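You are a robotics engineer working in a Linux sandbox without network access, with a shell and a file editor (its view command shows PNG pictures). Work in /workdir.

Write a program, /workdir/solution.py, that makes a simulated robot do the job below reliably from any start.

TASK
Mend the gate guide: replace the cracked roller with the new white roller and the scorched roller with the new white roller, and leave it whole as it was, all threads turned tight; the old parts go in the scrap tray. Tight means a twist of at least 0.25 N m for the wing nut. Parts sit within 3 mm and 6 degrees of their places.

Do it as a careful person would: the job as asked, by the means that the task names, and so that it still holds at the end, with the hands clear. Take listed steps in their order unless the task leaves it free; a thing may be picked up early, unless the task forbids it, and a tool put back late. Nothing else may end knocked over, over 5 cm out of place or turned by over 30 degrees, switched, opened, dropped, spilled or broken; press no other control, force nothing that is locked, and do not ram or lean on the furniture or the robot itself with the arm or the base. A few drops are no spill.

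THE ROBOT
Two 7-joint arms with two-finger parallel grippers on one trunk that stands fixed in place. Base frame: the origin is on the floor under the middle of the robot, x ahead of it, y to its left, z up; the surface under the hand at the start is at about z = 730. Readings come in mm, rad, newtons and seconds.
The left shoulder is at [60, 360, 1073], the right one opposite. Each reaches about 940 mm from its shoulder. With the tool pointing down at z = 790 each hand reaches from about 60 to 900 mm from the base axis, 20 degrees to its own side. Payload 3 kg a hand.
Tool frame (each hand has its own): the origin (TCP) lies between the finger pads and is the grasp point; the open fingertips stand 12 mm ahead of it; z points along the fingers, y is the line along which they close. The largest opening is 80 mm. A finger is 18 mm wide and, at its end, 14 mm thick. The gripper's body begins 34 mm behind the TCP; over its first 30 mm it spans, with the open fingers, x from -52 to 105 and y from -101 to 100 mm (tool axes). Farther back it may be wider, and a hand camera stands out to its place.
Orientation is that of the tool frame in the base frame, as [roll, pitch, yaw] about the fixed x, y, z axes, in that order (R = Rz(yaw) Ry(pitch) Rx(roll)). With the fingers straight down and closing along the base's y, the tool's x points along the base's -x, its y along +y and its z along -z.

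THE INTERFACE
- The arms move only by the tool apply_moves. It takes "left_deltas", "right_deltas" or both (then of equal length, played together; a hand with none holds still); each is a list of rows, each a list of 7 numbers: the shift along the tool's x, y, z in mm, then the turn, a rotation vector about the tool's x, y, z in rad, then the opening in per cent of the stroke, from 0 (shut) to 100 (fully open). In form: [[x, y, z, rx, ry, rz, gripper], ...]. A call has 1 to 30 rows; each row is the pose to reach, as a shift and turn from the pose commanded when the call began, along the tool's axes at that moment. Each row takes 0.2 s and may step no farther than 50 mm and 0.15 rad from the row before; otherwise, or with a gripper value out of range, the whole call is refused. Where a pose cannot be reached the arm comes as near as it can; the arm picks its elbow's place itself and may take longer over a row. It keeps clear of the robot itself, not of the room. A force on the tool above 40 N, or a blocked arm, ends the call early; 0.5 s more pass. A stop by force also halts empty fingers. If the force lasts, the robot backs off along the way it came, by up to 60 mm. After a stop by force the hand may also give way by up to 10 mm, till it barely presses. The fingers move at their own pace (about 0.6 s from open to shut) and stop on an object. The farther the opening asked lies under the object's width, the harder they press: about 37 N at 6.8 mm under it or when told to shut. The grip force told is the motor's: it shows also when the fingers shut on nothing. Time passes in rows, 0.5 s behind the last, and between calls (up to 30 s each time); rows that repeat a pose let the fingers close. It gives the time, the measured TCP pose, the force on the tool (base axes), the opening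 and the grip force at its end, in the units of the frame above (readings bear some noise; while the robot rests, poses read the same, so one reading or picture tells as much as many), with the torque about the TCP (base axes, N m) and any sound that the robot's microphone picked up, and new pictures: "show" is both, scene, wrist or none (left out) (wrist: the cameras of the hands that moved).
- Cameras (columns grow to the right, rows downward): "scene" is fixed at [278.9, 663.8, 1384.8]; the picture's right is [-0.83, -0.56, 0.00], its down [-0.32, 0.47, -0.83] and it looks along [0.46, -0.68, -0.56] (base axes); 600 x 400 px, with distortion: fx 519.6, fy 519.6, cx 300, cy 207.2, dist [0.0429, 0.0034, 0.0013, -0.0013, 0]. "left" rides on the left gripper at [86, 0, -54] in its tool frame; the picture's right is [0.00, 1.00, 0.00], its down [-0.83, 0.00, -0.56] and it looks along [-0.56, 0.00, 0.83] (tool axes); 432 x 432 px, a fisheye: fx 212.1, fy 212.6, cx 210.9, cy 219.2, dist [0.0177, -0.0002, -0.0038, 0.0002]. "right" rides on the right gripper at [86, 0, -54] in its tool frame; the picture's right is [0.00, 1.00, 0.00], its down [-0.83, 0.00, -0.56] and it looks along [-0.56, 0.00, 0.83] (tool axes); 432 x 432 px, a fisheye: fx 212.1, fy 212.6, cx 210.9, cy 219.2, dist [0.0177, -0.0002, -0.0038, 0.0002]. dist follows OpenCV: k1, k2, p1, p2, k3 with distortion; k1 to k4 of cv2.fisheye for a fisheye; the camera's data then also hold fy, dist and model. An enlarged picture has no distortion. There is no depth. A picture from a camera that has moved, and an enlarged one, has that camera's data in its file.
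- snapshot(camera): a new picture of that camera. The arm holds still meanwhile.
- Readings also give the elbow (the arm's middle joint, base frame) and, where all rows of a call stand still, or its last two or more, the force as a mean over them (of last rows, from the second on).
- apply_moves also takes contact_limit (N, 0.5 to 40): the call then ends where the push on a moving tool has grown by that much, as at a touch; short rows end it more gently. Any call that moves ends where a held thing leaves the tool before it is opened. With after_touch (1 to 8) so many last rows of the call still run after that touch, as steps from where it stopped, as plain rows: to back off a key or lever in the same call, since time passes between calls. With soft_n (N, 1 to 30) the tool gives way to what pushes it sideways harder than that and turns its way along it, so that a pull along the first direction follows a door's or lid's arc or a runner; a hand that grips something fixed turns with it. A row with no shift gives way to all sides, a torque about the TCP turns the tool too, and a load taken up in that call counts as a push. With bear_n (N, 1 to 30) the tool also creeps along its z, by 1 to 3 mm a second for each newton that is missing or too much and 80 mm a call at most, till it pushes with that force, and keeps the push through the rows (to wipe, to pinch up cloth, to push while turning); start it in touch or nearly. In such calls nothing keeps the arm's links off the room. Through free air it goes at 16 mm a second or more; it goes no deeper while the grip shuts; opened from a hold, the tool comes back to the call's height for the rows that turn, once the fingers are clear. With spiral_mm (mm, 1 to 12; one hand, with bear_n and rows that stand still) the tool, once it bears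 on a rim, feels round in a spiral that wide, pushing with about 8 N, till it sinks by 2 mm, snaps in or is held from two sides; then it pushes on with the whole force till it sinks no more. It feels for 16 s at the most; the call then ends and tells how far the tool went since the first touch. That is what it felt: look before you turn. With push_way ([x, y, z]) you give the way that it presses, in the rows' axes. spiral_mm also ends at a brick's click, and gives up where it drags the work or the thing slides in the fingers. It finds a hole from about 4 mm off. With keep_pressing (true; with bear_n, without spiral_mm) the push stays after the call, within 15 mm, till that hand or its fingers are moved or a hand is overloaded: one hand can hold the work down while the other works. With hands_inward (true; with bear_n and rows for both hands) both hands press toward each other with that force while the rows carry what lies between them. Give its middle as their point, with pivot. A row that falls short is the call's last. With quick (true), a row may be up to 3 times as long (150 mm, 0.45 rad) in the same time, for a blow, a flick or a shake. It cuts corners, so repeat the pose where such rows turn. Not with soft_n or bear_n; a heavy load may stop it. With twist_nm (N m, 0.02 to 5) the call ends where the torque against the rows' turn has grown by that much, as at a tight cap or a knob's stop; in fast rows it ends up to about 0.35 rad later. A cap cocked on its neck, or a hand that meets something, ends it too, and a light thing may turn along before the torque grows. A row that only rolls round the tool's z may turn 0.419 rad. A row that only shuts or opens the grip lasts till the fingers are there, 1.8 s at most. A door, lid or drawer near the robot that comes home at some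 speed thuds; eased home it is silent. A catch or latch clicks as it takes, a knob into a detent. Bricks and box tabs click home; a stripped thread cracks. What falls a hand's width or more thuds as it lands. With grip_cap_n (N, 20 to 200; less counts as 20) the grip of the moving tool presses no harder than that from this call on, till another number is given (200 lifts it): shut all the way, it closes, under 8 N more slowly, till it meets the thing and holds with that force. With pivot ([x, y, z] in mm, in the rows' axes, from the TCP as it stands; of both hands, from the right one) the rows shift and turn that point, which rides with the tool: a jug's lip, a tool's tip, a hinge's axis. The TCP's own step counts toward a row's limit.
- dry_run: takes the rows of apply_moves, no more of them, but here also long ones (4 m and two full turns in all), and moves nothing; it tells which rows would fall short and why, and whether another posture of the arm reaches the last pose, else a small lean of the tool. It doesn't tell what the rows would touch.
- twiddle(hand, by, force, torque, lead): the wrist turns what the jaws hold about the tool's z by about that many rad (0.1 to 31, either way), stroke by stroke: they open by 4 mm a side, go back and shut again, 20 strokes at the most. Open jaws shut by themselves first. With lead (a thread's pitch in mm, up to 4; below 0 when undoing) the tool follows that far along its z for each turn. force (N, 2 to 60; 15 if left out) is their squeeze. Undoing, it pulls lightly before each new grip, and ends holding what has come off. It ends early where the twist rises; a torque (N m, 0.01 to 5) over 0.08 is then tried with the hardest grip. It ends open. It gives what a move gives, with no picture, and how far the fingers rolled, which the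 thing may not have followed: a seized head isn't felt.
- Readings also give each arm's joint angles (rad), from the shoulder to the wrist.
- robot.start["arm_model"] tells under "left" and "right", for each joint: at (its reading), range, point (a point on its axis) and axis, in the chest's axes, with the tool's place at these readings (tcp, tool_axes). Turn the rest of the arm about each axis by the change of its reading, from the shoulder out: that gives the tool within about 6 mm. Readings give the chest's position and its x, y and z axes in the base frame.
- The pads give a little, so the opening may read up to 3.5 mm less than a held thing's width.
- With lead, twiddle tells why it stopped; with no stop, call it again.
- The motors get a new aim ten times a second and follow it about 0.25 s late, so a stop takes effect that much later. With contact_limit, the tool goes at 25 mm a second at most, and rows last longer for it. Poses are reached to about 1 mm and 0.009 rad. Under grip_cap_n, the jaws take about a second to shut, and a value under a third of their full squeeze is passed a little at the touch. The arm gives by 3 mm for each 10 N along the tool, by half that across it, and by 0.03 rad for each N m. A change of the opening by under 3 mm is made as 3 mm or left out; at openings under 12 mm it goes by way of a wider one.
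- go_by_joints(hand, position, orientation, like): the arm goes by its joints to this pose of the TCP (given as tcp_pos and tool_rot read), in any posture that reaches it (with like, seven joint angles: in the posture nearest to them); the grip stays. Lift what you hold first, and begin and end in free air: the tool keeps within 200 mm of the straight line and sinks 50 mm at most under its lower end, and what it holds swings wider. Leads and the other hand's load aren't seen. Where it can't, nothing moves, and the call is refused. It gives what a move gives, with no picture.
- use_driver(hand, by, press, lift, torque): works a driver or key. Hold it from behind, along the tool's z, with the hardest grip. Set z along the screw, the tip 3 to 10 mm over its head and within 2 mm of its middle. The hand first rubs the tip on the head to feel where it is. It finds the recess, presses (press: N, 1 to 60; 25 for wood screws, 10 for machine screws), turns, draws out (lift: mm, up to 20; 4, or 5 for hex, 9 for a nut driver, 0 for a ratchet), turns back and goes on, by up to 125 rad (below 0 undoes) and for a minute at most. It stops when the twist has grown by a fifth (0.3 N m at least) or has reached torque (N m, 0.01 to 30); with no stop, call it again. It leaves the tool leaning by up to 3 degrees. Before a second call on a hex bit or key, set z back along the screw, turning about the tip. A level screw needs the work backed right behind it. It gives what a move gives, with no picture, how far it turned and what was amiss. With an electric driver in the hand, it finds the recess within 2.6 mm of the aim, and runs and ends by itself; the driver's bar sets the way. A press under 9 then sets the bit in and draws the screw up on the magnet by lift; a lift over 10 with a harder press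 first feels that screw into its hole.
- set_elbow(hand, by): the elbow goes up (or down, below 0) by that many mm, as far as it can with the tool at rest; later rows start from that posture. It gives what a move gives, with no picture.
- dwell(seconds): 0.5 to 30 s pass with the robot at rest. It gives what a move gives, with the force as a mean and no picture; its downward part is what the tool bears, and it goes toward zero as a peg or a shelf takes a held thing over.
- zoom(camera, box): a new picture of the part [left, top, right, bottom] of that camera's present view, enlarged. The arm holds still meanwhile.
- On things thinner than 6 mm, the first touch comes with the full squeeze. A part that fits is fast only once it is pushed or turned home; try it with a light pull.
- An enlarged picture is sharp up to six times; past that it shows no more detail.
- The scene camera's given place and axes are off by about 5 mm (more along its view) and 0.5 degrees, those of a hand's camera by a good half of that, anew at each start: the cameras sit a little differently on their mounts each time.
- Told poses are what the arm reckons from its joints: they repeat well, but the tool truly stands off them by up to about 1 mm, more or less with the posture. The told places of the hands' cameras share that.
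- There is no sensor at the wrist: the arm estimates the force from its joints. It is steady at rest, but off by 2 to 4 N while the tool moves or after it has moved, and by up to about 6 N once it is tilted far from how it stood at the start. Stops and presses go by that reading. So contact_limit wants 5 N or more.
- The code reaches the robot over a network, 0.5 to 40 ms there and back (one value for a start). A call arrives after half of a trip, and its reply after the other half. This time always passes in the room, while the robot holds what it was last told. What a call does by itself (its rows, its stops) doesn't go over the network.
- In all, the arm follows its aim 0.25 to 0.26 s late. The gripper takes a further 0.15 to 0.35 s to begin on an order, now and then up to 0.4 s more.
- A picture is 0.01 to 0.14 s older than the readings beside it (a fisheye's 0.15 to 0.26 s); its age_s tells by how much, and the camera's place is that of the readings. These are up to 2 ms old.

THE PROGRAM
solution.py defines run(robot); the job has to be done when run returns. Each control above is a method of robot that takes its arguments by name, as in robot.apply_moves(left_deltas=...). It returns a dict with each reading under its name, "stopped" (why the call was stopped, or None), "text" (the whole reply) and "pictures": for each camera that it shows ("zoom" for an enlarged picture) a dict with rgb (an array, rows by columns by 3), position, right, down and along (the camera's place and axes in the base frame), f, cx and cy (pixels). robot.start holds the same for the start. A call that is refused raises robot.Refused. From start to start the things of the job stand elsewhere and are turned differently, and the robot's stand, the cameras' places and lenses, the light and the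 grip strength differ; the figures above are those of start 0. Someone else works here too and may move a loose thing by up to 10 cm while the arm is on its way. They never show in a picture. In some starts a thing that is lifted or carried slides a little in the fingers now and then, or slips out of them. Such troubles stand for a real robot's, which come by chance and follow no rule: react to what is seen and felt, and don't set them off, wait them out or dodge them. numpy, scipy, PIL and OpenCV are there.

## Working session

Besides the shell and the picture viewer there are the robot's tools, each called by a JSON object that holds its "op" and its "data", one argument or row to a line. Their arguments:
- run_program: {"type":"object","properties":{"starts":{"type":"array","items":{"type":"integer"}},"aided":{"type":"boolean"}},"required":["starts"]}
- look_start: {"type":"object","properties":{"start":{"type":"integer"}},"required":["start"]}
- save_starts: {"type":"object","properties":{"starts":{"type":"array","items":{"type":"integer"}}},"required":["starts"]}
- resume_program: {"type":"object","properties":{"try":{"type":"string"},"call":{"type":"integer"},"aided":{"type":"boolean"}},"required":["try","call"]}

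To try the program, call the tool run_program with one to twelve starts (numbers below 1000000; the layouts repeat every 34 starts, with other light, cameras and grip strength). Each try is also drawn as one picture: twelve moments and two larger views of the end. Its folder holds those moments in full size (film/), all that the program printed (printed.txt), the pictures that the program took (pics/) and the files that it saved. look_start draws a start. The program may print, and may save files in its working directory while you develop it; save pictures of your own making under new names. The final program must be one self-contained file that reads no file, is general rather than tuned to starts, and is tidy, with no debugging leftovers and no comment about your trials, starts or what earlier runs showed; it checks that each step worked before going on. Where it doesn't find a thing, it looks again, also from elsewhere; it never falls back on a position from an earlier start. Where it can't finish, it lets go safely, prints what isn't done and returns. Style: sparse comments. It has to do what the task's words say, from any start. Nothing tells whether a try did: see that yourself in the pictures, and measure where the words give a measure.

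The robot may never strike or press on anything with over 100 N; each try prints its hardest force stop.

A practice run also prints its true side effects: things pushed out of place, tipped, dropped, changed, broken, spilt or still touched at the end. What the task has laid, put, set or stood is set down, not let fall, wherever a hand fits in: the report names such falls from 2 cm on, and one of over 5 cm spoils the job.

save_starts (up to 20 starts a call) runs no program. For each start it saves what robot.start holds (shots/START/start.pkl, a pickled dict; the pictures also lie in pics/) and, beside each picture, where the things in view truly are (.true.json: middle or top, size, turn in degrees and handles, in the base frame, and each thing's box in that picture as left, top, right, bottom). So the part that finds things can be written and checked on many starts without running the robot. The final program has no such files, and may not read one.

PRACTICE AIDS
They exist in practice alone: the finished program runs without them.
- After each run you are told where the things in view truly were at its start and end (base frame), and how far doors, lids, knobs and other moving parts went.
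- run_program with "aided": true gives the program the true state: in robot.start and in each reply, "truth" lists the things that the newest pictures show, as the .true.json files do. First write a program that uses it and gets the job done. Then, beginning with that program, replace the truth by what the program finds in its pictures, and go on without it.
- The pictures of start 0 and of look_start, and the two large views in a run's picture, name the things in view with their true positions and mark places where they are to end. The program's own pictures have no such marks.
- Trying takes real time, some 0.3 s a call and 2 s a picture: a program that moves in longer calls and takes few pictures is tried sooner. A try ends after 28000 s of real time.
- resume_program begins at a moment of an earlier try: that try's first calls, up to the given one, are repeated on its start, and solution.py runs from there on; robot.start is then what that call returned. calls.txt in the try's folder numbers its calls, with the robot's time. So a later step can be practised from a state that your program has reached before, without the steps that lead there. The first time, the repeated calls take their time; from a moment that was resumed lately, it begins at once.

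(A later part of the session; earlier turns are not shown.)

```bash
cd /workdir; cat src/e_scene.py
```

```text
# ---------------------------------------------------------------- where things are, and how the hands get to them

Place = namedtuple("Place", "support local")
Plan = namedtuple("Plan", "cost hand hold place")
FINGER_ROOM, HEADROOM, SHOVE = 22.0, 62.0, 60.0


def clearance(frame, boxes, points):
    local = frame.inv() @ points
    local = local[(np.abs(local[:, :2]) < 155).all(1) & (local[:, 2] < boxes[:, 1, 2].max() + 30)]
    return np.maximum(boxes[:, None, 0] - local, local - boxes[:, None, 1]).max(-1).min(initial=30)


def effort(hand, tool, opening, obstacles):
    """How awkward a pose is for this hand; infinite if it can't be had."""
    stretch, heading = hand.stretch(tool), hand.heading(tool)
    inward = -(rot(z=-hand.bearing(tool.p)) @ tool.R)[0, 2]
    if stretch > FULL_STRETCH or abs(heading + hand.side * PI / 4) > 2.6 or inward > 0.5:
        return np.inf
    room = min(clearance(tool, hand_boxes(opening), obstacles), clearance(hand.wrist(tool), WRIST_BOXES, obstacles))
    if min(room, (tool @ BODY_CORNERS)[:, 2].min() - hand.floor) < (0 if hand.load else 2.5):
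        return np.inf
    strain = max(0, (stretch - 675) / 25, (450 - stretch) / 50)
    return strain + 0.3 * abs(heading) + max(0, 14 - room) / 5 + 2.5 * np.arccos(min(1, -tool.R[2, 2]))


def standing(part, hold):
    """The part's pose on level ground, as upright as the hand that holds it so can bring it."""
    axis = np.cross(hold.R[:, 2], -UP)
    for angle in np.arange(0, PI, 0.05):
        R = rot(*axis * angle / max(norm(axis), 1e-9))
        pose = Pose(R=R).raised(2.5 - (part.shape.points @ R[2]).min() if angle else 0)
        if (pose @ hold @ BODY_CORNERS)[:, 2].min() > 3.5:
            break
    return pose


class Workspace:
    def __init__(self, robot):
        self.hands = [Hand(robot, "left"), Hand(robot, "right")]
        self.board = Board("board", Pose([730, 0, BOARD_TOP]))
        self.bracket = self.tray = self.bar = None
        self.nuts, self.old, self.new, self.things = [], [], [], []
        self.dice = np.random.default_rng(0)

    @property
    def parts(self):
        return [thing for thing in self.things if isinstance(thing, Part)]

    def nearest_hand(self, p):
        return min(self.hands, key=lambda hand: norm(p - hand.shoulder))

    def ground(self, hand, points, things=(), margin=0.0):
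        """Height of the table, the board or the given things under the points."""
        level = hand.floor - BOARD_THICK * (self.board.gap_to(points) > 0)
        return np.max([level] + [thing.surface(points) + margin for thing in things], 0)

    def supports(self, thing):
        return [self.bracket, self.tray] if isinstance(thing, Part) else []

    def stands_level(self, thing):
        ground = self.ground(self.nearest_hand(thing.middle), thing.pose.p, self.supports(thing))
        return thing.pose.tilt < 0.06 and abs(thing.pose.p[2] - ground) < 3.5

    def on_posts(self, part):
        holes = self.bracket.pose.inv() @ part.pose @ part.holes
        return any(np.hypot(abs(x) - POST_X[1], y) < 8 and z < STUD_TOP + 3 for x, y, z in holes)

    def off_seat(self, part):
        return (self.bracket.pose @ part.seat).inv() @ part.pose

    def seated(self, part, above=0.0):
        holes = self.off_seat(part) @ part.holes
        return (norm(np.abs(holes[:, :2]) - np.abs(part.holes)[:, :2]).max() < 4
                and abs(holes[:, 2].mean() - above) < 3 and part.pose.tilt < 0.08)

    def in_tray(self, part):
        return self.tray.gap_to(part.middle) < -12 and part.middle[2] < BOARD_TOP + TRAY_FLOOR + 32

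    def riders(self, thing):
        """The parts that go along with the thing when it is moved."""
        return [part for part in self.parts if all(part is not hand.load for hand in self.hands)
                and (thing is self.bracket and self.on_posts(part) or thing is self.tray and self.in_tray(part))]

    def others(self, thing):
        return [other for other in self.things if other not in (thing, *self.riders(thing))]

    def figure(self, thing):
        return sum((part.shape.blank().moved(thing.pose.inv() @ part.pose) for part in self.riders(thing)), thing.shape)

    def update(self, thing, pose):
        """Takes a new pose, with the thing's ends named as before."""
        if thing.period and pose.R[:, 0] @ thing.pose.R[:, 0] < 0:
            pose = pose @ Pose(R=rot(z=PI))
        for part in self.riders(thing):
            part.pose = pose @ thing.pose.inv() @ part.pose
        thing.pose = pose

    def card(self, step):
        """Points on the card that leans behind the board."""
        marks = product(range(-430, 431, step), range(0, 261, step))
        return self.board.pose @ [(Board.half[0] + 22 + 0.7 * z, y, z) for y, z in marks]

    def obstacles(self, but=None):
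        return np.vstack([self.card(20)] + [t.points[::2] for t in self.things if t is not but])

    def parking(self, part, near):
        """Free places on the board, the best first."""
        spots = self.board.spots(40, 20)
        ranked = []
        for turn in (0, PI / 4, -PI / 4, PI / 2) if isinstance(part, Bar) else (0,):
            R = rot(z=part.pose.yaw + turn)
            marks = spots[:, None] + np.outer([-1, 0, 1], R[:, 0]) * (part.half[0] - 25)
            room = np.min([t.gap_to(marks).min(1) for t in self.others(part)], 0) - 25
            reach = np.min([norm((spots - hand.shoulder)[:, :2]) for hand in self.hands], 0)
            cost = norm((spots - near)[:, :2]) + 5 * np.maximum(0, 60 - room) + 3 * np.maximum(0, reach - 700)
            free = (room > 20) & (self.board.gap_to(marks) < -39).all(1)
            ranked += [(cost[k] + 40 * abs(turn), Pose(spots[k], R)) for k in np.flatnonzero(free)]
        poses = []
        for _, pose in sorted(ranked, key=first):
            if len(poses) < 6 and all(norm(pose.p - other.p) > 45 for other in poses):
                poses.append(pose)
        if not poses:
            raise Trouble("there is no room on the board")
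        return [Place(self.board, self.board.pose.inv() @ pose) for pose in poses]

    def tray_places(self, part):
        spots = [np.array([x, y, TRAY_FLOOR]) for x in (-41, 41, -50, 50, 0) for y in (0, -18, 18, -29, 29)]
        free = [p for p in spots if all(t.gap_to(self.tray.pose @ p) > 29 for t in self.parts if t is not part)]
        free.sort(key=lambda p: abs(p[1]) + 3 * abs(abs(p[0]) - 41))
        return [Place(self.tray, Pose(p)) for p in free[:6]]

    def lift_for(self, hand, part, tips):
        """How far fingertips that work at this part must rise to clear what lies beneath it."""
        beneath = self.supports(part) + [other for other in self.parts if other.middle[2] < part.middle[2] - 5]
        return (np.maximum(self.ground(hand, tips) + 1, self.ground(hand, tips, beneath, 3)) - tips[:, 2]).max()

    def picking(self, hand, part, holds, obstacles, shake):
        """For each kind of hold the easiest way to take the part, as (effort, hold), the best first."""
        best, own = {}, part.points[::3]
        for hold in holds:
            tool, lean, opening = hold.tool, 0, min(hold.width + FINGER_ROOM, STROKE)
            if part.period and not hold.doubt:
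                tool, lean = hand.lean_into_reach(tool, tool.p)
            lift = max(0, self.lift_for(hand, part, tool @ corners(hand_boxes(opening)[:2])))
            tool = tool.raised(lift)
            cost = effort(hand, tool, opening, obstacles) + 25 * lean + 0.2 * lift + hold.doubt
            cost += shake * self.dice.random()
            gap = np.array([[(-9, -opening / 2, -34), (9, opening / 2, 12)]])
            if (lift < 12.5 and cost < best.get(hold.kind, (np.inf,))[0]
                    and min(clearance(tool, hand_boxes(opening), own), clearance(tool, gap, self.tray.points)) > 0.5):
                tilt = standing(part, part.pose.inv() @ tool).tilt if hold.doubt else 0
                best[hold.kind] = cost + 15 * tilt, hold._replace(tool=tool)
        return sorted(best.values(), key=first)[:30]

    def placing(self, hand, part, hold, width, place, obstacles, askew=0.3):
        """The easiest way to bring the part, held so, to the place, as (effort, tool)."""
        target = Pose(at_height(place.support.pose.p, hand.floor), place.support.pose.R) @ place.local
        posture = Pose() if place.support is self.bracket else standing(part, hold)
        heading = hand.attitude(target @ posture @ hold)[2]
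        now, options = hand.attitude(hand.aim)[2] - heading, []
        for turn in [0] if isinstance(part, Bar) else [now, *(hand.bearing(target.p) - heading + turns(24))]:
            tool, lean = hand.lean_into_reach(target.turned(turn) @ posture @ hold, target.p)
            there = hand.load is part and turn == now and norm((tool.p - hand.aim.p)[:2]) < 25
            cost = effort(hand, tool, min(width + FINGER_ROOM, STROKE), obstacles) if lean < askew else np.inf
            options.append((cost + 25 * lean + 15 * posture.tilt - there, tool))
        return min(options, key=first)

    def plan(self, part, places, hands, shake=0.0):
        """The easiest hand and hold that take the part to one of the places; `shake` varies the choice."""
        best, obstacles = Plan(np.inf, None, None, None), self.obstacles(part)
        for hand in hands:
            idle = 0.8 * (norm(hand.aim.p - hand.home.p) < 10)
            picks = self.picking(hand, part, part.proper_holds(), obstacles, shake)
            if not picks and all(place.support is self.board for place in places):
                picks = self.picking(hand, part, part.rough_holds(), obstacles, shake)
            for cost, hold in picks:
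                for rank, place in enumerate(places):
                    if idle + cost + 0.25 * rank < best.cost:
                        held = part.pose.inv() @ hold.tool
                        rest = self.placing(hand, part, held, hold.width, place, obstacles, 0.035 * (1 + shake))[0]
                        best = min(best, Plan(idle + cost + 0.25 * rank + rest, hand, hold, place), key=first)
        return best if best.hand else None

    def shoves(self, part):
        """Ways to push the part toward open ground with shut fingers, as (effort, hand, start, direction)."""
        others, own, obstacles, boxes = self.others(part), part.points, self.obstacles(part), hand_boxes(0)
        for way in min(others, key=lambda t: t.gap_to(part.middle)).pose.yaw + turns(16):
            along = rot(z=way)[:, 0]
            path = part.middle + np.outer(np.linspace(0, 3 * SHOVE, 13), along)
            room = np.min([t.gap_to(path) for t in others] + [40 - self.board.gap_to(path)], 0)
            if room[:5].min() < min(room[0], part.radius) - 2:
                continue
            for hand, heading, pitch in product(self.hands, way + turns(8), (0, 0.2, 0.4, -0.3, -0.55, -0.8)):
                track = [Pose(part.middle + ahead * along, tool_axes(heading, pitch)) for ahead in range(-120, 60, 6)]
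                lift = max(self.lift_for(hand, part, tool @ corners(boxes[:2])) for tool in track[16:24:2])
                track = [tool.raised(lift + 1) for tool in track]
                touch = next((k for k, tool in enumerate(track) if clearance(tool, boxes, own) < 4), 0)
                if touch and any(clearance(tool, boxes[:2], own) < -2 for tool in track[touch:touch + 3]):
                    cost = max(effort(hand, tool, 0, obstacles) for tool in track[touch - 1:touch + round(SHOVE / 6):2])
                    yield cost - 0.3 * np.minimum(room, 60).mean(), hand, track[touch - 1], along

    def travel(self, hand, goal, alone=True):
        """Up, across and down to the goal, over all that stands on the board, with the other hand out of the way."""
        for other in self.hands:
            if alone and other is not hand and norm(other.aim.p - other.home.p) > 10:
                self.travel(other, other.home, alone=False)
        if norm((goal.p - hand.aim.p)[:2]) < 12 and norm(rotvec(hand.aim.R.T @ goal.R)) < 0.15:
            return hand.move(goal, settle=True)
        hand.unwind()
        start, obstacles, part = hand.aim, self.obstacles(hand.load), hand.load
        bodies = [(Pose(), hand_boxes(max(hand.width, hand.opening)))]
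        if part:
            bodies.append((hand.load_pose, np.array([[(-part.half[0], -part.half[1], 0), (*part.half, part.height)]])))
        extremes = np.vstack([frame @ corners(boxes) for frame, boxes in bodies])
        for z in np.arange(min(start.p[2], goal.p[2]), max(start.p[2], goal.p[2], BOARD_TOP + 260) + 10, 10):
            a, b = (Pose(at_height(end.p, max(z, end.p[2])), end.R) for end in (start, goal))
            if all((pose @ extremes)[:, 2].min() > BOARD_TOP + Roller.height + 6
                   and all(clearance(pose @ frame, boxes, obstacles) > 14 for frame, boxes in bodies)
                   and clearance(hand.wrist(pose), WRIST_BOXES, obstacles) > 14
                   for pose, _ in hand.line(a, b, 10)):
                break
        a, b = (hand.lean_into_reach(end, end.p, FULL_STRETCH + 4)[0] for end in (a, b))
        return hand.move(a, b, goal, step=32 if part else 42, settle=True)


# ---------------------------------------------------------------- finding things

class Lookout(Workspace):
    def focus(self, views, thing):
        """Tells the views what may hide the thing from them."""
        for view in views:
            hand = view.hand
            view.cover = fingers(view.opening).blank().moved(view.tool)
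            for other in self.others(thing):
                if other is not self.tray:
                    pose = view.tool @ hand.load_pose if other is hand.load else other.pose
                    view.cover += other.shape.blank().moved(pose)

    def viewpoint(self, hand, target, height, heading=0.0):
        """A pose over the target, or as near to that as the arm gets, with the camera turned to it."""
        bearing = hand.bearing(target)
        for back in range(10, 700, 10):
            p = at_height(target - back * rot(z=bearing)[:, 0], BOARD_TOP + height)
            tool = Pose(p, tool_axes(bearing, min(0.7, np.arctan2(back - 10, height))) @ rot(z=-heading))
            if hand.stretch(tool) < EASY_STRETCH - 15:
                break
        return tool

    def views_round(self, hand, target, radius, height, headings):
        views = []
        for heading in headings:
            self.travel(hand, self.viewpoint(hand, target, height, heading * hand.side))
            views.append(hand.look(target, radius) if radius else hand.look())
            views[-1].mask_hand()
        return views

    def overview(self, x, y, z):
        views = []
        for hand in self.hands:
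            self.travel(hand, Pose([x, y * hand.side, z], tool_axes(0, 0.3)), alone=False)
            views.append(hand.look())
            views[-1].mask_hand()
        return views

    def find_coloured(self, views, kind, name, probes, darkest=-np.inf):
        """Seeks one more thing of a kind on the board, where the probe points show its colour."""
        spots = self.board.spots(15, 5)
        tints = np.array([view.tints(spots[:, None] + probes) for view in views])
        share = (shows(kind.colour, tints) & (tints.min(-1) > darkest)).mean(2).max(0)
        free = np.all([share > 0.3] + [thing.gap_to(spots) > 22 for thing in self.things], 0)
        if free.any():
            postures = [Pose().turned(self.board.pose.yaw - a) for a in turns(36 if kind.period else 1, PI)]
            poses = search(views, kind.shape, postures, spots[free], 5, keep=4)
            spread = [6, 6, 0, 0, 0, 0.1 * kind.period]
            score, pose = max((best_fit([view], kind.shape, poses, spread, 4) for view in views), key=first)
            if score > 0.3:
                self.things.append(kind(name, pose))

    def take_stock(self, views):
        postures = [Pose().turned(a) for a in around(0.36, 0.025)]
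        poses = search(views, BOARD, postures, grid(self.board.pose.p, (200, 330), 10), 10)
        self.board.pose = best_fit(views, BOARD, poses, [10, 10, 0, 0, 0, 0.03], 8)[1]
        self.things = []
        for view in views:
            view.hand.board_colour = np.nanmedian(view.colours(self.board.spots(10, 8)), 0)
        self.find_coloured(views, Bracket, "bracket", grid(BASE_TOP * UP, 36, 12))
        self.find_coloured(views, Tray, "scrap tray", grid(TRAY_FLOOR * UP, 36, 12))
        for _ in POST_X:
            self.find_coloured(views, Roller, "white roller", grid(35 * UP, 10, 10), darkest=0.25)
        if len(self.things) < 4:
            return False
        self.bracket, self.tray, *self.new = self.things
        self.bar = Bar("bridge bar", None, Pose(BAR_SEAT * UP))
        self.nuts = [Nut("wing nut", None, Pose([x, 0, NUT_SEAT])) for x in POST_X]
        self.old = [OldRoller("old roller", None, Pose([x, 0, ROLLER_SEAT])) for x in POST_X]
        for part in (self.bar, *self.nuts, *self.old):
            part.pose = self.bracket.pose @ part.seat
            self.things.append(part)
        return True

    def calibrate(self, hand):
        """Measures the guide and the camera's seat on this hand."""
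        views = self.views_round(hand, self.bracket.middle, 130, 175, (-1.2, 0, 1.2))
        own = hand.find_own_fingers()
        guide = BRACKET + BAR.moved(self.bar.seat)
        guide = sum((part.shape.blank().moved(part.seat) for part in self.nuts + self.old), guide)
        poses = search(views, guide, [self.bracket.pose.turned(a) for a in around(0.22, 0.03)], grid(ORIGIN, 27, 3), 3)
        rough, seat, fits = best_fit(views, guide, poses, [3, 3, 1, 0, 0, 0.03], 3)[1], hand.mount, []
        for lean in np.linspace(-0.024, 0.012, 7):
            hand.mount = Pose(R=rot(y=lean)) @ seat
            poses = search(views, guide, [rough.turned(a) for a in around(0.05, 0.01)], grid(ORIGIN, 3, 1, 4), 1)
            fits.append(fit_mount(views, own, guide, poses[0]))
        score, hand.mount, pose = max(fits, key=first)
        if score < 0.55:
            return False
        # The camera's height on the hand is less certain than the height of the board.
        hand.floor = np.clip(pose.p[2], BOARD_TOP, BOARD_TOP + 1)
        hand.mount = hand.mount.raised(pose.p[2] - hand.floor)
        self.update(self.bracket, Pose(at_height(pose.p, hand.floor), pose.R))
        # The cracked roller is the paler one.
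        self.focus(views, None)
        skin = np.vstack([ring(20.3, z).points for z in range(10, 50, 10)])
        self.old.sort(key=lambda old: -np.nanmedian([view.colours(old.pose @ skin)[:, 1] for view in views]))
        return True

    def survey(self):
        for station in ((590, 190, 1060), (520, 300, 1120), (660, 170, 1020), (620, 330, 1000)):
            if self.take_stock(self.overview(*station)):
                hands = sorted(self.hands, key=lambda hand: -norm(self.nuts[0].middle - hand.shoulder))
                if all(self.calibrate(hand) for hand in hands):
                    return
            for hand in self.hands:
                self.travel(hand, hand.home, alone=False)
        raise Trouble("the guide, the tray and two white rollers were not all found")

    def turn_aside(self, hand):
        inward = -np.copysign(1.3, hand.heading(hand.aim) + hand.side * PI / 4)
        for way in map(hand.roll, (inward, -inward, inward / 2, -inward / 2)):
            if all(np.isfinite(effort(hand, pose.raised(-6), STROKE, self.obstacles())) for pose, _ in way):
                return hand.play(way)
        return False

    def sight(self, hand, thing):
        """Looks closely where the thing should be, at a part from two sides. True if it is there."""
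        loose, shape, step = thing in self.parts, self.figure(thing), thing.grain
        views = [hand.look(thing.points, 12)]
        if loose and self.turn_aside(hand):
            views.append(hand.look(thing.points, 12))
        self.focus(views, thing)
        start, spots, spread = thing.pose, grid(ORIGIN, 4, step, 12), [2, 2, 2, 0.05, 0.05, 0.06]
        if not loose or self.stands_level(thing):
            start = Pose(at_height(start.p, self.ground(hand, start.p, self.supports(thing))), rot(z=start.yaw))
            spots = grid(ORIGIN, 8 * step, step)
            spread = [2, 2, 1 if views[1:] else 0.1, 0.003, 0.003, 0.02 * thing.period]
        spins = around(PI / 2, 0.087) if isinstance(thing, Nut) else around(2 * thing.period, 1) * step / thing.half[0]
        poses = search(views, shape, [start @ Pose(R=rot(z=a)) for a in spins], spots, step)
        score, pose = best_fit(views, shape, poses, spread, min(step, 1.6))
        if score >= thing.least_score:
            self.update(thing, pose)
        return score >= thing.least_score

    def sight_load(self, hand):
        """Measures how the part sits in the fingers. False if that can't be made out."""
        part, held = hand.load, hand.load_pose
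        view = hand.look(hand.pose @ held @ part.shape.points, 10)
        view.cover = fingers(view.opening).blank().moved(view.tool)
        spins = around(0.65 if isinstance(part, Nut) else 0, 0.15)
        postures = [view.tool @ Pose(R=rot(y=a)) @ held @ Pose(R=rot(z=b)) for a in around(0.5, 0.08) for b in spins]
        slides = grid(ORIGIN, 16, 2)[:, [0, 2, 1]] @ view.tool.R.T
        fits = []
        for pose in [view.tool @ held] + search([view], part.shape, postures, slides, 2):
            local, play = view.tool.inv() @ pose, 1.5 if fits else 0.2
            x = fit_edges([(view, part.shape, lambda x: hand.mount.inv() @ nudged(Pose(), x) @ local)],
                          [play, 1, 1.5, 0.02, 0.05, 0.1 if isinstance(part, Nut) else 0.01], 1.6)
            local = nudged(Pose(), x) @ local
            fits.append((view.score(part.shape, view.tool @ local) + (0 if fits else 0.04), local))
        score, local = max(fits, key=first)
        if score > 0.4:
            hand.load_pose = local
        return score > 0.4

    def post_spots(self):
        post = np.vstack([np.outer(np.arange(ROLLER_SEAT, STUD_TOP, 2), UP), grid((STUD_TOP - 3) * UP, 6, 3, 3)])
        return self.bracket.pose @ np.vstack([post + (x, 0, 0) for x in POST_X])

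    def suspects(self, views, thing, centre):
        """Spots that look as if the thing might be there, the likeliest first."""
        others, hand = self.others(thing), views[0].hand
        flat = grid(at_height(centre, 0), 300, 6)
        flat = flat[(self.board.pose.inv() @ flat)[:, 0] < Board.half[0] + 15]
        levels = [flat + np.outer(self.ground(hand, flat, under), UP) for under in (self.supports(thing), others)]
        spots = np.vstack([*levels, self.post_spots()]) + min(thing.height / 2, 25) * UP
        known = np.vstack([t.points for t in others + [self.board]] + [self.card(7)]
                          + [t.pose @ grid(t.height * UP, t.half, 5) for t in others if t is self.bar])
        odd = np.mean([view.oddness(spots, thing.colour, known) for view in views], 0)
        odd /= 1 + (norm((spots - centre)[:, :2]) / 300) ** 2
        while odd.max() > 0.07:
            near = norm((spots - spots[odd.argmax()])[:, :2]) < 1.6 * thing.radius
            yield np.average(spots[near], 0, odd[near] > 0.6 * odd.max())
            odd[near] = 0

    def candidates(self, views, thing, tilts, centre, reach):
        """Likely poses of the thing: at rest on the ground or on other things, or threaded on a post."""
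        others, low = self.others(thing), np.subtract(centre, reach + 120)[:2]
        field = grid(centre, reach + 120, 2).reshape(reach + 121, -1, 3)
        floors = np.dstack([self.ground(views[0].hand, field, under) for under in (self.supports(thing), others)])
        hull_points = thing.shape.points[::len(thing.shape.points) // 90]

        def settle(posture, spots):
            points = posture @ hull_points
            i, j = np.round((spots[:, None, :2] + points[:, :2] - low) / 2).astype(int).T
            below, above = (floors[j, i] - points[:, 2, None, None]).max(0).T
            on_ground, on_things = (np.column_stack([spots[:, :2], z]) for z in (below, above))
            return np.vstack([on_ground, on_things[above > below]])

        shape, postures = self.figure(thing), thing.postures(tilts)
        poses = search(views, shape, postures, grid(centre, reach, 4), 4, 80, settle)
        posts = self.post_spots()
        posts = posts[norm((posts - centre)[:, :2]) < thing.radius + reach]
        for hole in thing.holes if len(posts) else []:
            poses += search(views, shape, [Pose(R=p.R) @ Pose(-hole) for p in postures if p.tilt < 1.1], posts, 3, 20)
        return search(views, shape, poses, grid(ORIGIN, 4, 2, 4), 2, 10)

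    def plausible(self, views, thing, pose):
        middle = pose @ (thing.height / 2 * UP)
        twins = [other for other in self.things if type(other) is type(thing) and other is not thing]
        if any(norm(middle - twin.middle) < 0.7 * twin.height for twin in twins):
            return False
        inside = middle + 0.7 * (pose @ thing.shape.points - middle)
        return thing not in self.parts or max(shows(thing.colour, view.tints(inside)).mean() for view in views) > 0.4

    def examine(self, thing, spot, strictness=0.12):
        """Looks at the spot from three sides for the thing, however it may lie. True if it is there."""
        reach, height = 4 * round(0.15 * thing.radius + 2), 170 if self.bracket.gap_to(spot) < 90 else 135
        views = self.views_round(self.nearest_hand(spot), spot, thing.radius + reach, height, (1.3, 0, -1.3))
        freedoms = [(0.04, [3, 3, 2, 0, 0, 0.1])] + [(0, [3, 3, 2, 0.1, 0.1, 0.1])] * (thing in self.parts)
        shape, best, enough = self.figure(thing), (0, None), thing.least_score + strictness
        for tilts, reach in ((thing.rests, reach), (thing.leans, 12)):
            for view in views:
                view.cover = Shape()
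            poses = self.candidates(views, thing, tilts, spot, reach)
            self.focus(views, thing)
            for pose, (bonus, spread) in product(poses, freedoms):
                for step in (3, 1.6):
                    score, pose = best_fit(views, shape, [pose], spread, step)
                if score + bonus > best[0] and self.plausible(views, thing, pose):
                    best = score + bonus, pose
            if not 0.22 < best[0] < enough + 0.1:
                break
            spot = best[1] @ (thing.height / 2 * UP)
        if best[0] >= enough:
            self.update(thing, best[1])
        return best[0] >= enough

    def hunt(self, thing):
        """Seeks a thing that is not where it was: near there, then all over the board and round it, twice."""
        last = at_height(thing.middle, BOARD_TOP)
        seats = [self.bracket.pose @ part.seat @ (part.height / 2 * UP)
                 for part in (self.bar, *self.nuts, *self.old) if part.shape is thing.shape]
        seats += [(a + b) / 2 for a, b in zip(seats, seats[1:2])]
        if any(norm((spot - last)[:2]) < 35 and self.examine(thing, spot) for spot in seats):
            return
        for x, headings, strictness in ((-100, (-0.8, 0.8), 0.12), (80, (-1.6, 0, 1.6), 0.05)):
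            beat, tried = [self.board.pose @ (x, y, 0) for y in (-420, -140, 140, 420)], []
            for centre in [last] + sorted(beat, key=lambda p: norm(p - last)):
                views = self.views_round(self.nearest_hand(centre), centre, None, 215, headings)
                for spot in (*islice(self.suspects(views, thing, centre), 3), *seats):
                    if all(norm(spot - other) > 20 for other in tried) and self.examine(thing, spot, strictness):
                        return
                    tried.append(spot)
        raise Trouble(f"the {thing.name} is nowhere to be seen")

    def find(self, hand, thing):
        """True if the thing is where it was thought to be; if not, it is sought and the hands have moved."""
        if not all(self.find(hand, support) for support in self.supports(thing) if thing in self.riders(support)):
            self.visit(thing)
        elif self.sight(hand, thing):
            return True
        else:
            self.hunt(thing)
        return False

    def visit(self, thing):
        hand = self.nearest_hand(thing.middle)
        self.travel(hand, self.viewpoint(hand, thing.middle, 170))
        self.find(hand, thing)
```

{"op": "run_program", "data": {
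  "starts": [306,307,308,309,310,311,312,313,314,315,316,317]
}}

```text
start 306: the program ran to its end; ended at 935 s after 460 calls; force stops 0; side effects: none; picture: runs/036_start306/film.png
truly, at the start (base frame, mm): guide bracket middle [724.0, 63.0, 794.0], turned -108.0 degrees; white roller middle [805.0, -160.0, 768.0], turned -67.0 degrees; white roller middle [899.0, -249.0, 768.0], turned -64.0 degrees; bridge bar middle [724.0, 63.0, 827.0], turned -108.0 degrees; wing nut middle [740.0, 113.0, 844.0], turned -108.0 degrees; wing nut middle [708.0, 14.0, 844.0], turned -108.0 degrees; cracked roller middle [740.0, 113.0, 794.0], turned -108.0 degrees; scorched roller middle [708.0, 14.0, 794.0], turned -108.0 degrees; scrap tray top [840.0, 306.0, 746.0], turned -91.0 degrees; brown job board middle [753.0, 38.0, 736.0], turned -91.0 degrees; cloth middle [602.0, -511.0, 741.0], its own corners [[629.0, -551.0, 731.0], [663.0, -452.0, 731.0], [526.0, -430.0, 731.0], [537.0, -571.0, 733.0]], 54% lying open; scrap tray middle [840.0, 306.0, 756.0], turned -91.0 degrees
truly, at the end (base frame, mm): guide bracket middle [724.0, 63.0, 794.0], turned -108.0 degrees; white roller middle [740.0, 112.0, 794.0], turned -45.0 degrees; white roller middle [708.0, 13.0, 794.0], turned -50.0 degrees; bridge bar middle [724.0, 63.0, 827.0], turned -108.0 degrees; wing nut middle [740.0, 113.0, 844.0], turned -50.0 degrees; wing nut middle [708.0, 14.0, 844.0], turned -58.0 degrees; cracked roller middle [827.0, 348.0, 772.0], turned -92.0 degrees; scorched roller middle [822.0, 266.0, 772.0], turned -97.0 degrees; scrap tray top [840.0, 305.0, 746.0], turned -91.0 degrees; cloth middle [602.0, -511.0, 741.0], its own corners [[629.0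, -551.0, 731.0], [663.0, -452.0, 731.0], [526.0, -430.0, 731.0], [537.0, -571.0, 733.0]], 54% lying open; scrap tray middle [840.0, 305.0, 756.0], turned -91.0 degrees
The gate guide is mended and the old rollers are in the scrap tray.

start 307: the program ran to its end; ended at 930 s after 465 calls; force stops 0; side effects: none; picture: runs/036_start307/film.png
truly, at the start (base frame, mm): guide bracket middle [731.0, -208.0, 794.0], turned -97.0 degrees; white roller middle [835.0, 205.0, 768.0], turned 79.0 degrees; white roller middle [869.0, -271.0, 768.0], turned -169.0 degrees; bridge bar middle [731.0, -208.0, 827.0], turned -97.0 degrees; wing nut middle [737.0, -156.0, 844.0], turned -97.0 degrees; wing nut middle [724.0, -259.0, 844.0], turned -97.0 degrees; cracked roller middle [737.0, -156.0, 794.0], turned -97.0 degrees; scorched roller middle [724.0, -259.0, 794.0], turned -97.0 degrees; scrap tray top [837.0, 346.0, 746.0], turned -92.0 degrees; brown job board middle [749.0, 79.0, 736.0], turned -92.0 degrees; cloth middle [602.0, -511.0, 741.0], its own corners [[629.0, -551.0, 731.0], [663.0, -452.0, 731.0], [526.0, -430.0, 731.0], [537.0, -571.0, 733.0]], 54% lying open; scrap tray middle [837.0, 346.0, 756.0], turned -92.0 degrees
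truly, at the end (base frame, mm): guide bracket middle [732.0, -207.0, 794.0], turned -97.0 degrees; white roller middle [738.0, -156.0, 794.0], turned -3.0 degrees; white roller middle [725.0, -259.0, 794.0], turned -174.0 degrees; bridge bar middle [732.0, -207.0, 827.0], turned -97.0 degrees; wing nut middle [738.0, -155.0, 844.0], turned -14.0 degrees; wing nut middle [725.0, -259.0, 844.0], turned 162.0 degrees; cracked roller middle [839.0, 389.0, 772.0], turned -117.0 degrees; scorched roller middle [820.0, 305.0, 772.0], turned -19.0 degrees; scrap tray top [837.0, 346.0, 746.0], turned -92.0 degrees; cloth middle [602.0, -511.0, 741.0], its own corners [[629.0, -551.0, 731.0], [663.0, -452.0, 731.0], [526.0, -430.0, 731.0], [537.0, -571.0, 733.0]], 54% lying open; scrap tray middle [837.0, 346.0, 756.0], turned -92.0 degrees
The gate guide is mended and the old rollers are in the scrap tray.

start 308: the program ran to its end; ended at 927 s after 452 calls; force stops 0; side effects: none; picture: runs/036_start308/film.png
truly, at the start (base frame, mm): guide bracket middle [728.0, -158.0, 794.0], turned -80.0 degrees; white roller middle [829.0, -183.0, 768.0], turned -84.0 degrees; white roller middle [788.0, -377.0, 768.0], turned 99.0 degrees; bridge bar middle [728.0, -158.0, 827.0], turned -80.0 degrees; wing nut middle [719.0, -106.0, 844.0], turned -80.0 degrees; wing nut middle [737.0, -209.0, 844.0], turned -80.0 degrees; cracked roller middle [719.0, -106.0, 794.0], turned -80.0 degrees; scorched roller middle [737.0, -209.0, 794.0], turned -80.0 degrees; scrap tray top [830.0, 208.0, 746.0], turned -90.0 degrees; scrap tray middle [830.0, 208.0, 756.0], turned -90.0 degrees
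truly, at the end (base frame, mm): guide bracket middle [729.0, -157.0, 794.0], turned -81.0 degrees; white roller middle [722.0, -105.0, 794.0], turned -34.0 degrees; white roller middle [738.0, -208.0, 794.0], turned 112.0 degrees; bridge bar middle [729.0, -156.0, 827.0], turned -81.0 degrees; wing nut middle [721.0, -105.0, 844.0], turned 170.0 degrees; wing nut middle [738.0, -208.0, 844.0], turned 156.0 degrees; cracked roller middle [835.0, 251.0, 772.0], turned -55.0 degrees; scorched roller middle [826.0, 166.0, 772.0], turned 13.0 degrees; scrap tray top [830.0, 208.0, 746.0], turned -90.0 degrees; cloth middle [602.0, -661.0, 741.0], its own corners [[629.0, -701.0, 731.0], [663.0, -602.0, 731.0], [526.0, -580.0, 731.0], [537.0, -721.0, 733.0]], 54% lying open
The gate guide is mended and the old rollers are in the scrap tray.

start 309: the program ran to its end; ended at 971 s after 484 calls; force stops 0; side effects: none; picture: runs/036_start309/film.png
truly, at the start (base frame, mm): guide bracket middle [788.0, -58.0, 794.0], turned -37.0 degrees; white roller middle [813.0, -270.0, 768.0], turned 69.0 degrees; white roller middle [802.0, -455.0, 768.0], turned 91.0 degrees; bridge bar middle [788.0, -58.0, 827.0], turned -37.0 degrees; wing nut middle [747.0, -27.0, 844.0], turned -37.0 degrees; wing nut middle [830.0, -90.0, 844.0], turned -37.0 degrees; cracked roller middle [747.0, -27.0, 794.0], turned -37.0 degrees; scorched roller middle [830.0, -90.0, 794.0], turned -37.0 degrees; scrap tray top [831.0, 177.0, 746.0], turned -92.0 degrees; brown job board middle [741.0, -90.0, 736.0], turned -92.0 degrees
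truly, at the end (base frame, mm): guide bracket middle [789.0, -57.0, 794.0], turned -37.0 degrees; white roller middle [747.0, -26.0, 794.0], turned 82.0 degrees; white roller middle [830.0, -89.0, 794.0], turned 113.0 degrees; bridge bar middle [788.0, -58.0, 827.0], turned -37.0 degrees; wing nut middle [747.0, -26.0, 844.0], turned -5.0 degrees; wing nut middle [830.0, -88.0, 844.0], turned 4.0 degrees; cracked roller middle [836.0, 220.0, 772.0], turned 3.0 degrees; scorched roller middle [812.0, 138.0, 772.0], turned -45.0 degrees; scrap tray top [831.0, 177.0, 746.0], turned -92.0 degrees; cloth middle [602.0, -661.0, 741.0], its own corners [[629.0, -701.0, 731.0], [663.0, -602.0, 731.0], [526.0, -580.0, 731.0], [537.0, -721.0, 733.0]], 54% lying open
The gate guide is mended and the old rollers are in the scrap tray.

start 310: the program ran to its end; ended at 917 s after 448 calls; force stops 0; side effects: none; picture: runs/036_start310/film.png
truly, at the start (base frame, mm): guide bracket middle [677.0, -145.0, 794.0], turned -72.0 degrees; white roller middle [878.0, -131.0, 768.0], turned -19.0 degrees; white roller middle [876.0, -259.0, 768.0], turned 122.0 degrees; bridge bar middle [677.0, -145.0, 827.0], turned -72.0 degrees; wing nut middle [661.0, -96.0, 844.0], turned -72.0 degrees; wing nut middle [693.0, -195.0, 844.0], turned -72.0 degrees; cracked roller middle [661.0, -96.0, 794.0], turned -72.0 degrees; scorched roller middle [693.0, -195.0, 794.0], turned -72.0 degrees; scrap tray top [792.0, 342.0, 746.0], turned -90.0 degrees; brown job board middle [712.0, 72.0, 736.0], turned -90.0 degrees; cloth middle [552.0, -511.0, 741.0], its own corners [[579.0, -551.0, 731.0], [613.0, -452.0, 731.0], [476.0, -430.0, 731.0], [487.0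, -571.0, 733.0]], 54% lying open
truly, at the end (base frame, mm): guide bracket middle [675.0, -144.0, 794.0], turned -72.0 degrees; white roller middle [659.0, -95.0, 794.0], turned -19.0 degrees; white roller middle [691.0, -194.0, 794.0], turned 138.0 degrees; bridge bar middle [674.0, -145.0, 827.0], turned -72.0 degrees; wing nut middle [659.0, -95.0, 844.0], turned 174.0 degrees; wing nut middle [691.0, -194.0, 844.0], turned -13.0 degrees; cracked roller middle [792.0, 383.0, 772.0], turned -31.0 degrees; scorched roller middle [790.0, 303.0, 772.0], turned -82.0 degrees; scrap tray top [792.0, 342.0, 746.0], turned -90.0 degrees; cloth middle [552.0, -511.0, 741.0], its own corners [[579.0, -551.0, 731.0], [613.0, -452.0, 731.0], [476.0, -430.0, 731.0], [487.0, -571.0, 733.0]], 54% lying open; scrap tray middle [792.0, 342.0, 756.0], turned -90.0 degrees
The gate guide is mended and the old rollers are in the scrap tray.

start 311: the program ran to its end; ended at 898 s after 451 calls; force stops 0; side effects: none; picture: runs/036_start311/film.png
truly, at the start (base frame, mm): guide bracket middle [673.0, -118.0, 794.0], turned -120.0 degrees; white roller middle [836.0, -138.0, 768.0], turned -179.0 degrees; white roller middle [772.0, -290.0, 768.0], turned 177.0 degrees; bridge bar middle [673.0, -118.0, 827.0], turned -120.0 degrees; wing nut middle [699.0, -73.0, 844.0], turned -120.0 degrees; wing nut middle [647.0, -163.0, 844.0], turned -120.0 degrees; cracked roller middle [699.0, -73.0, 794.0], turned -120.0 degrees; scorched roller middle [647.0, -163.0, 794.0], turned -120.0 degrees; scrap tray top [779.0, 261.0, 746.0], turned -89.0 degrees; scrap tray middle [779.0, 261.0, 756.0], turned -89.0 degrees; brown job board middle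 [701.0, -10.0, 736.0], turned -89.0 degrees
truly, at the end (base frame, mm): guide bracket middle [673.0, -119.0, 794.0], turned -120.0 degrees; white roller middle [700.0, -74.0, 794.0], turned -170.0 degrees; white roller middle [647.0, -164.0, 794.0], turned -165.0 degrees; bridge bar middle [674.0, -120.0, 827.0], turned -120.0 degrees; wing nut middle [700.0, -74.0, 844.0], turned 176.0 degrees; wing nut middle [647.0, -164.0, 844.0], turned 174.0 degrees; cracked roller middle [781.0, 302.0, 772.0], turned -95.0 degrees; scorched roller middle [779.0, 220.0, 772.0], turned -143.0 degrees; scrap tray top [779.0, 260.0, 746.0], turned -89.0 degrees; cloth middle [552.0, -611.0, 741.0], its own corners [[579.0, -651.0, 731.0], [613.0, -552.0, 731.0], [476.0, -530.0, 731.0], [487.0, -671.0, 733.0]], 54% lying open; scrap tray middle [779.0, 260.0, 756.0], turned -89.0 degrees
The gate guide is mended and the old rollers are in the scrap tray.

start 312: the program ran to its end; ended at 919 s after 450 calls; force stops 0; side effects: none; picture: runs/036_start312/film.png
truly, at the start (base frame, mm): guide bracket middle [670.0, -81.0, 794.0], turned -58.0 degrees; white roller middle [827.0, -15.0, 768.0], turned 105.0 degrees; white roller middle [759.0, -313.0, 768.0], turned -45.0 degrees; bridge bar middle [670.0, -81.0, 827.0], turned -58.0 degrees; wing nut middle [642.0, -37.0, 844.0], turned -58.0 degrees; wing nut middle [697.0, -125.0, 844.0], turned -58.0 degrees; cracked roller middle [642.0, -37.0, 794.0], turned -58.0 degrees; scorched roller middle [697.0, -125.0, 794.0], turned -58.0 degrees; scrap tray top [793.0, 280.0, 746.0], turned -90.0 degrees; brown job board middle [713.0, 10.0, 736.0], turned -90.0 degrees; scrap tray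 middle [793.0, 280.0, 756.0], turned -90.0 degrees; cloth middle [552.0, -561.0, 741.0], its own corners [[579.0, -601.0, 731.0], [613.0, -502.0, 731.0], [476.0, -480.0, 731.0], [487.0, -621.0, 733.0]], 54% lying open
truly, at the end (base frame, mm): guide bracket middle [670.0, -80.0, 794.0], turned -58.0 degrees; white roller middle [642.0, -36.0, 794.0], turned 101.0 degrees; white roller middle [698.0, -124.0, 794.0], turned -24.0 degrees; bridge bar middle [670.0, -80.0, 827.0], turned -58.0 degrees; wing nut middle [643.0, -35.0, 844.0], turned -65.0 degrees; wing nut middle [698.0, -124.0, 844.0], turned -7.0 degrees; cracked roller middle [794.0, 321.0, 772.0], turned -33.0 degrees; scorched roller middle [791.0, 240.0, 772.0], turned -83.0 degrees; scrap tray top [793.0, 281.0, 746.0], turned -90.0 degrees; cloth middle [552.0, -561.0, 741.0], its own corners [[579.0, -601.0, 731.0], [613.0, -502.0, 731.0], [476.0, -480.0, 731.0], [487.0, -621.0, 733.0]], 54% lying open; scrap tray middle [793.0, 281.0, 756.0], turned -90.0 degrees
The gate guide is mended and the old rollers are in the scrap tray.

start 313: the program ran to its end; ended at 922 s after 455 calls; force stops 0; side effects: none; picture: runs/036_start313/film.png
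truly, at the start (base frame, mm): guide bracket middle [788.0, -68.0, 794.0], turned -87.0 degrees; white roller middle [684.0, -181.0, 768.0], turned 128.0 degrees; white roller middle [762.0, -306.0, 768.0], turned -114.0 degrees; bridge bar middle [788.0, -68.0, 827.0], turned -87.0 degrees; wing nut middle [785.0, -16.0, 844.0], turned -87.0 degrees; wing nut middle [791.0, -120.0, 844.0], turned -87.0 degrees; cracked roller middle [785.0, -16.0, 794.0], turned -87.0 degrees; scorched roller middle [791.0, -120.0, 794.0], turned -87.0 degrees; scrap tray top [780.0, 261.0, 746.0], turned -92.0 degrees; scrap tray middle [780.0, 261.0, 756.0], turned -92.0 degrees; brown job board middle [690.0, -5.0, 736.0], turned -92.0 degrees
truly, at the end (base frame, mm): guide bracket middle [789.0, -67.0, 794.0], turned -87.0 degrees; white roller middle [786.0, -15.0, 794.0], turned 133.0 degrees; white roller middle [791.0, -120.0, 794.0], turned -94.0 degrees; bridge bar middle [789.0, -66.0, 827.0], turned -87.0 degrees; wing nut middle [786.0, -15.0, 844.0], turned 180.0 degrees; wing nut middle [791.0, -119.0, 844.0], turned 170.0 degrees; cracked roller middle [780.0, 304.0, 772.0], turned -18.0 degrees; scorched roller middle [777.0, 218.0, 772.0], turned 5.0 degrees; scrap tray top [780.0, 261.0, 746.0], turned -92.0 degrees; cloth middle [552.0, -561.0, 741.0], its own corners [[579.0, -601.0, 731.0], [613.0, -502.0, 731.0], [476.0, -480.0, 731.0], [487.0, -621.0, 733.0]], 54% lying open; scrap tray middle [780.0, 261.0, 756.0], turned -92.0 degrees
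The gate guide is mended and the old rollers are in the scrap tray.

start 314: the program ran to its end; ended at 898 s after 448 calls; force stops 0; side effects: none; picture: runs/036_start314/film.png
truly, at the start (base frame, mm): guide bracket middle [731.0, 87.0, 794.0], turned -113.0 degrees; white roller middle [769.0, -116.0, 768.0], turned 175.0 degrees; white roller middle [815.0, -224.0, 768.0], turned -67.0 degrees; bridge bar middle [731.0, 87.0, 827.0], turned -113.0 degrees; wing nut middle [751.0, 136.0, 844.0], turned -113.0 degrees; wing nut middle [711.0, 39.0, 844.0], turned -113.0 degrees; cracked roller middle [751.0, 136.0, 794.0], turned -113.0 degrees; scorched roller middle [711.0, 39.0, 794.0], turned -113.0 degrees; scrap tray top [839.0, 368.0, 746.0], turned -89.0 degrees; brown job board middle [761.0, 97.0, 736.0], turned -89.0 degrees
truly, at the end (base frame, mm): guide bracket middle [731.0, 88.0, 794.0], turned -112.0 degrees; white roller middle [751.0, 136.0, 794.0], turned 176.0 degrees; white roller middle [711.0, 39.0, 794.0], turned -51.0 degrees; bridge bar middle [731.0, 88.0, 827.0], turned -112.0 degrees; wing nut middle [751.0, 136.0, 844.0], turned -47.0 degrees; wing nut middle [711.0, 40.0, 844.0], turned -62.0 degrees; cracked roller middle [825.0, 411.0, 772.0], turned -87.0 degrees; scorched roller middle [823.0, 327.0, 772.0], turned -122.0 degrees; scrap tray top [839.0, 368.0, 746.0], turned -89.0 degrees; cloth middle [602.0, -511.0, 741.0], its own corners [[629.0, -551.0, 731.0], [663.0, -452.0, 731.0], [526.0, -430.0, 731.0], [537.0, -571.0, 733.0]], 54% lying open; scrap tray middle [839.0, 368.0, 756.0], turned -89.0 degrees
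The gate guide is mended and the old rollers are in the scrap tray.

start 315: the program ran to its end; ended at 930 s after 461 calls; force stops 0; side effects: none; picture: runs/036_start315/film.png
truly, at the start (base frame, mm): guide bracket middle [702.0, -39.0, 794.0], turned -120.0 degrees; white roller middle [677.0, -234.0, 768.0], turned -61.0 degrees; white roller middle [850.0, -301.0, 768.0], turned -16.0 degrees; bridge bar middle [702.0, -39.0, 827.0], turned -120.0 degrees; wing nut middle [728.0, 7.0, 844.0], turned -120.0 degrees; wing nut middle [676.0, -84.0, 844.0], turned -120.0 degrees; cracked roller middle [728.0, 7.0, 794.0], turned -120.0 degrees; scorched roller middle [676.0, -84.0, 794.0], turned -120.0 degrees; scrap tray top [791.0, 209.0, 746.0], turned -90.0 degrees; scrap tray middle [791.0, 209.0, 756.0], turned -90.0 degrees
truly, at the end (base frame, mm): guide bracket middle [703.0, -39.0, 794.0], turned -119.0 degrees; white roller middle [678.0, -84.0, 794.0], turned -52.0 degrees; white roller middle [729.0, 6.0, 794.0], turned 13.0 degrees; bridge bar middle [704.0, -38.0, 827.0], turned -119.0 degrees; wing nut middle [728.0, 7.0, 844.0], turned -179.0 degrees; wing nut middle [677.0, -84.0, 844.0], turned 114.0 degrees; cracked roller middle [792.0, 251.0, 772.0], turned -100.0 degrees; scorched roller middle [792.0, 169.0, 772.0], turned -136.0 degrees; scrap tray top [791.0, 209.0, 746.0], turned -90.0 degrees; cloth middle [552.0, -611.0, 741.0], its own corners [[579.0, -651.0, 731.0], [613.0, -552.0, 731.0], [476.0, -530.0, 731.0], [487.0, -671.0, 733.0]], 54% lying open
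The gate guide is mended and the old rollers are in the scrap tray.

start 316: the program ran to its end; ended at 946 s after 462 calls; force stops 0; side effects: none; picture: runs/036_start316/film.png
truly, at the start (base frame, mm): guide bracket middle [682.0, -277.0, 794.0], turned -67.0 degrees; white roller middle [755.0, -34.0, 768.0], turned -72.0 degrees; white roller middle [733.0, -421.0, 768.0], turned -170.0 degrees; bridge bar middle [682.0, -277.0, 827.0], turned -67.0 degrees; wing nut middle [662.0, -229.0, 844.0], turned -67.0 degrees; wing nut middle [702.0, -324.0, 844.0], turned -67.0 degrees; cracked roller middle [662.0, -229.0, 794.0], turned -67.0 degrees; scorched roller middle [702.0, -324.0, 794.0], turned -67.0 degrees; scrap tray top [782.0, 168.0, 746.0], turned -89.0 degrees; brown job board middle [707.0, -104.0, 736.0], turned -89.0 degrees; cloth middle [552.0, -661.0, 741.0], its own corners [[579.0, -701.0, 731.0], [613.0, -602.0, 731.0], [476.0, -580.0, 731.0], [487.0, -721.0, 733.0]], 54% lying open
truly, at the end (base frame, mm): guide bracket middle [681.0, -277.0, 794.0], turned -67.0 degrees; white roller middle [660.0, -229.0, 794.0], turned -88.0 degrees; white roller middle [701.0, -325.0, 794.0], turned -154.0 degrees; bridge bar middle [680.0, -277.0, 827.0], turned -67.0 degrees; wing nut middle [661.0, -229.0, 844.0], turned -13.0 degrees; wing nut middle [701.0, -325.0, 844.0], turned 156.0 degrees; cracked roller middle [781.0, 210.0, 772.0], turned -74.0 degrees; scorched roller middle [779.0, 124.0, 772.0], turned -42.0 degrees; scrap tray top [782.0, 167.0, 746.0], turned -89.0 degrees; cloth middle [552.0, -661.0, 741.0], its own corners [[579.0, -701.0, 731.0], [613.0, -602.0, 731.0], [476.0, -580.0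, 731.0], [487.0, -721.0, 733.0]], 54% lying open
The gate guide is mended and the old rollers are in the scrap tray.

start 317: the program ran to its end; ended at 925 s after 451 calls; force stops 0; side effects: none; picture: runs/036_start317/film.png
truly, at the start (base frame, mm): guide bracket middle [743.0, -23.0, 794.0], turned -73.0 degrees; white roller middle [874.0, 112.0, 768.0], turned -163.0 degrees; white roller middle [940.0, -253.0, 768.0], turned 147.0 degrees; bridge bar middle [743.0, -23.0, 827.0], turned -73.0 degrees; wing nut middle [727.0, 27.0, 844.0], turned -73.0 degrees; wing nut middle [758.0, -73.0, 844.0], turned -73.0 degrees; cracked roller middle [727.0, 27.0, 794.0], turned -73.0 degrees; scorched roller middle [758.0, -73.0, 794.0], turned -73.0 degrees; scrap tray top [855.0, 338.0, 746.0], turned -87.0 degrees; cloth middle [652.0, -461.0, 741.0], its own corners [[679.0, -501.0, 731.0], [713.0, -402.0, 731.0], [576.0, -380.0, 731.0], [587.0, -521.0, 733.0]], 54% lying open; brown job board middle [789.0, 64.0, 736.0], turned -87.0 degrees
truly, at the end (base frame, mm): guide bracket middle [743.0, -22.0, 794.0], turned -73.0 degrees; white roller middle [728.0, 28.0, 794.0], turned -176.0 degrees; white roller middle [759.0, -72.0, 794.0], turned 166.0 degrees; bridge bar middle [743.0, -22.0, 827.0], turned -73.0 degrees; wing nut middle [728.0, 27.0, 844.0], turned -55.0 degrees; wing nut middle [759.0, -72.0, 844.0], turned 172.0 degrees; cracked roller middle [834.0, 378.0, 772.0], turned -43.0 degrees; scorched roller middle [856.0, 299.0, 772.0], turned -95.0 degrees; scrap tray top [855.0, 339.0, 746.0], turned -87.0 degrees; cloth middle [652.0, -461.0, 741.0], its own corners [[679.0, -501.0, 731.0], [713.0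, -402.0, 731.0], [576.0, -380.0, 731.0], [587.0, -521.0, 733.0]], 54% lying open; scrap tray middle [855.0, 339.0, 756.0], turned -87.0 degrees
The gate guide is mended and the old rollers are in the scrap tray.
```

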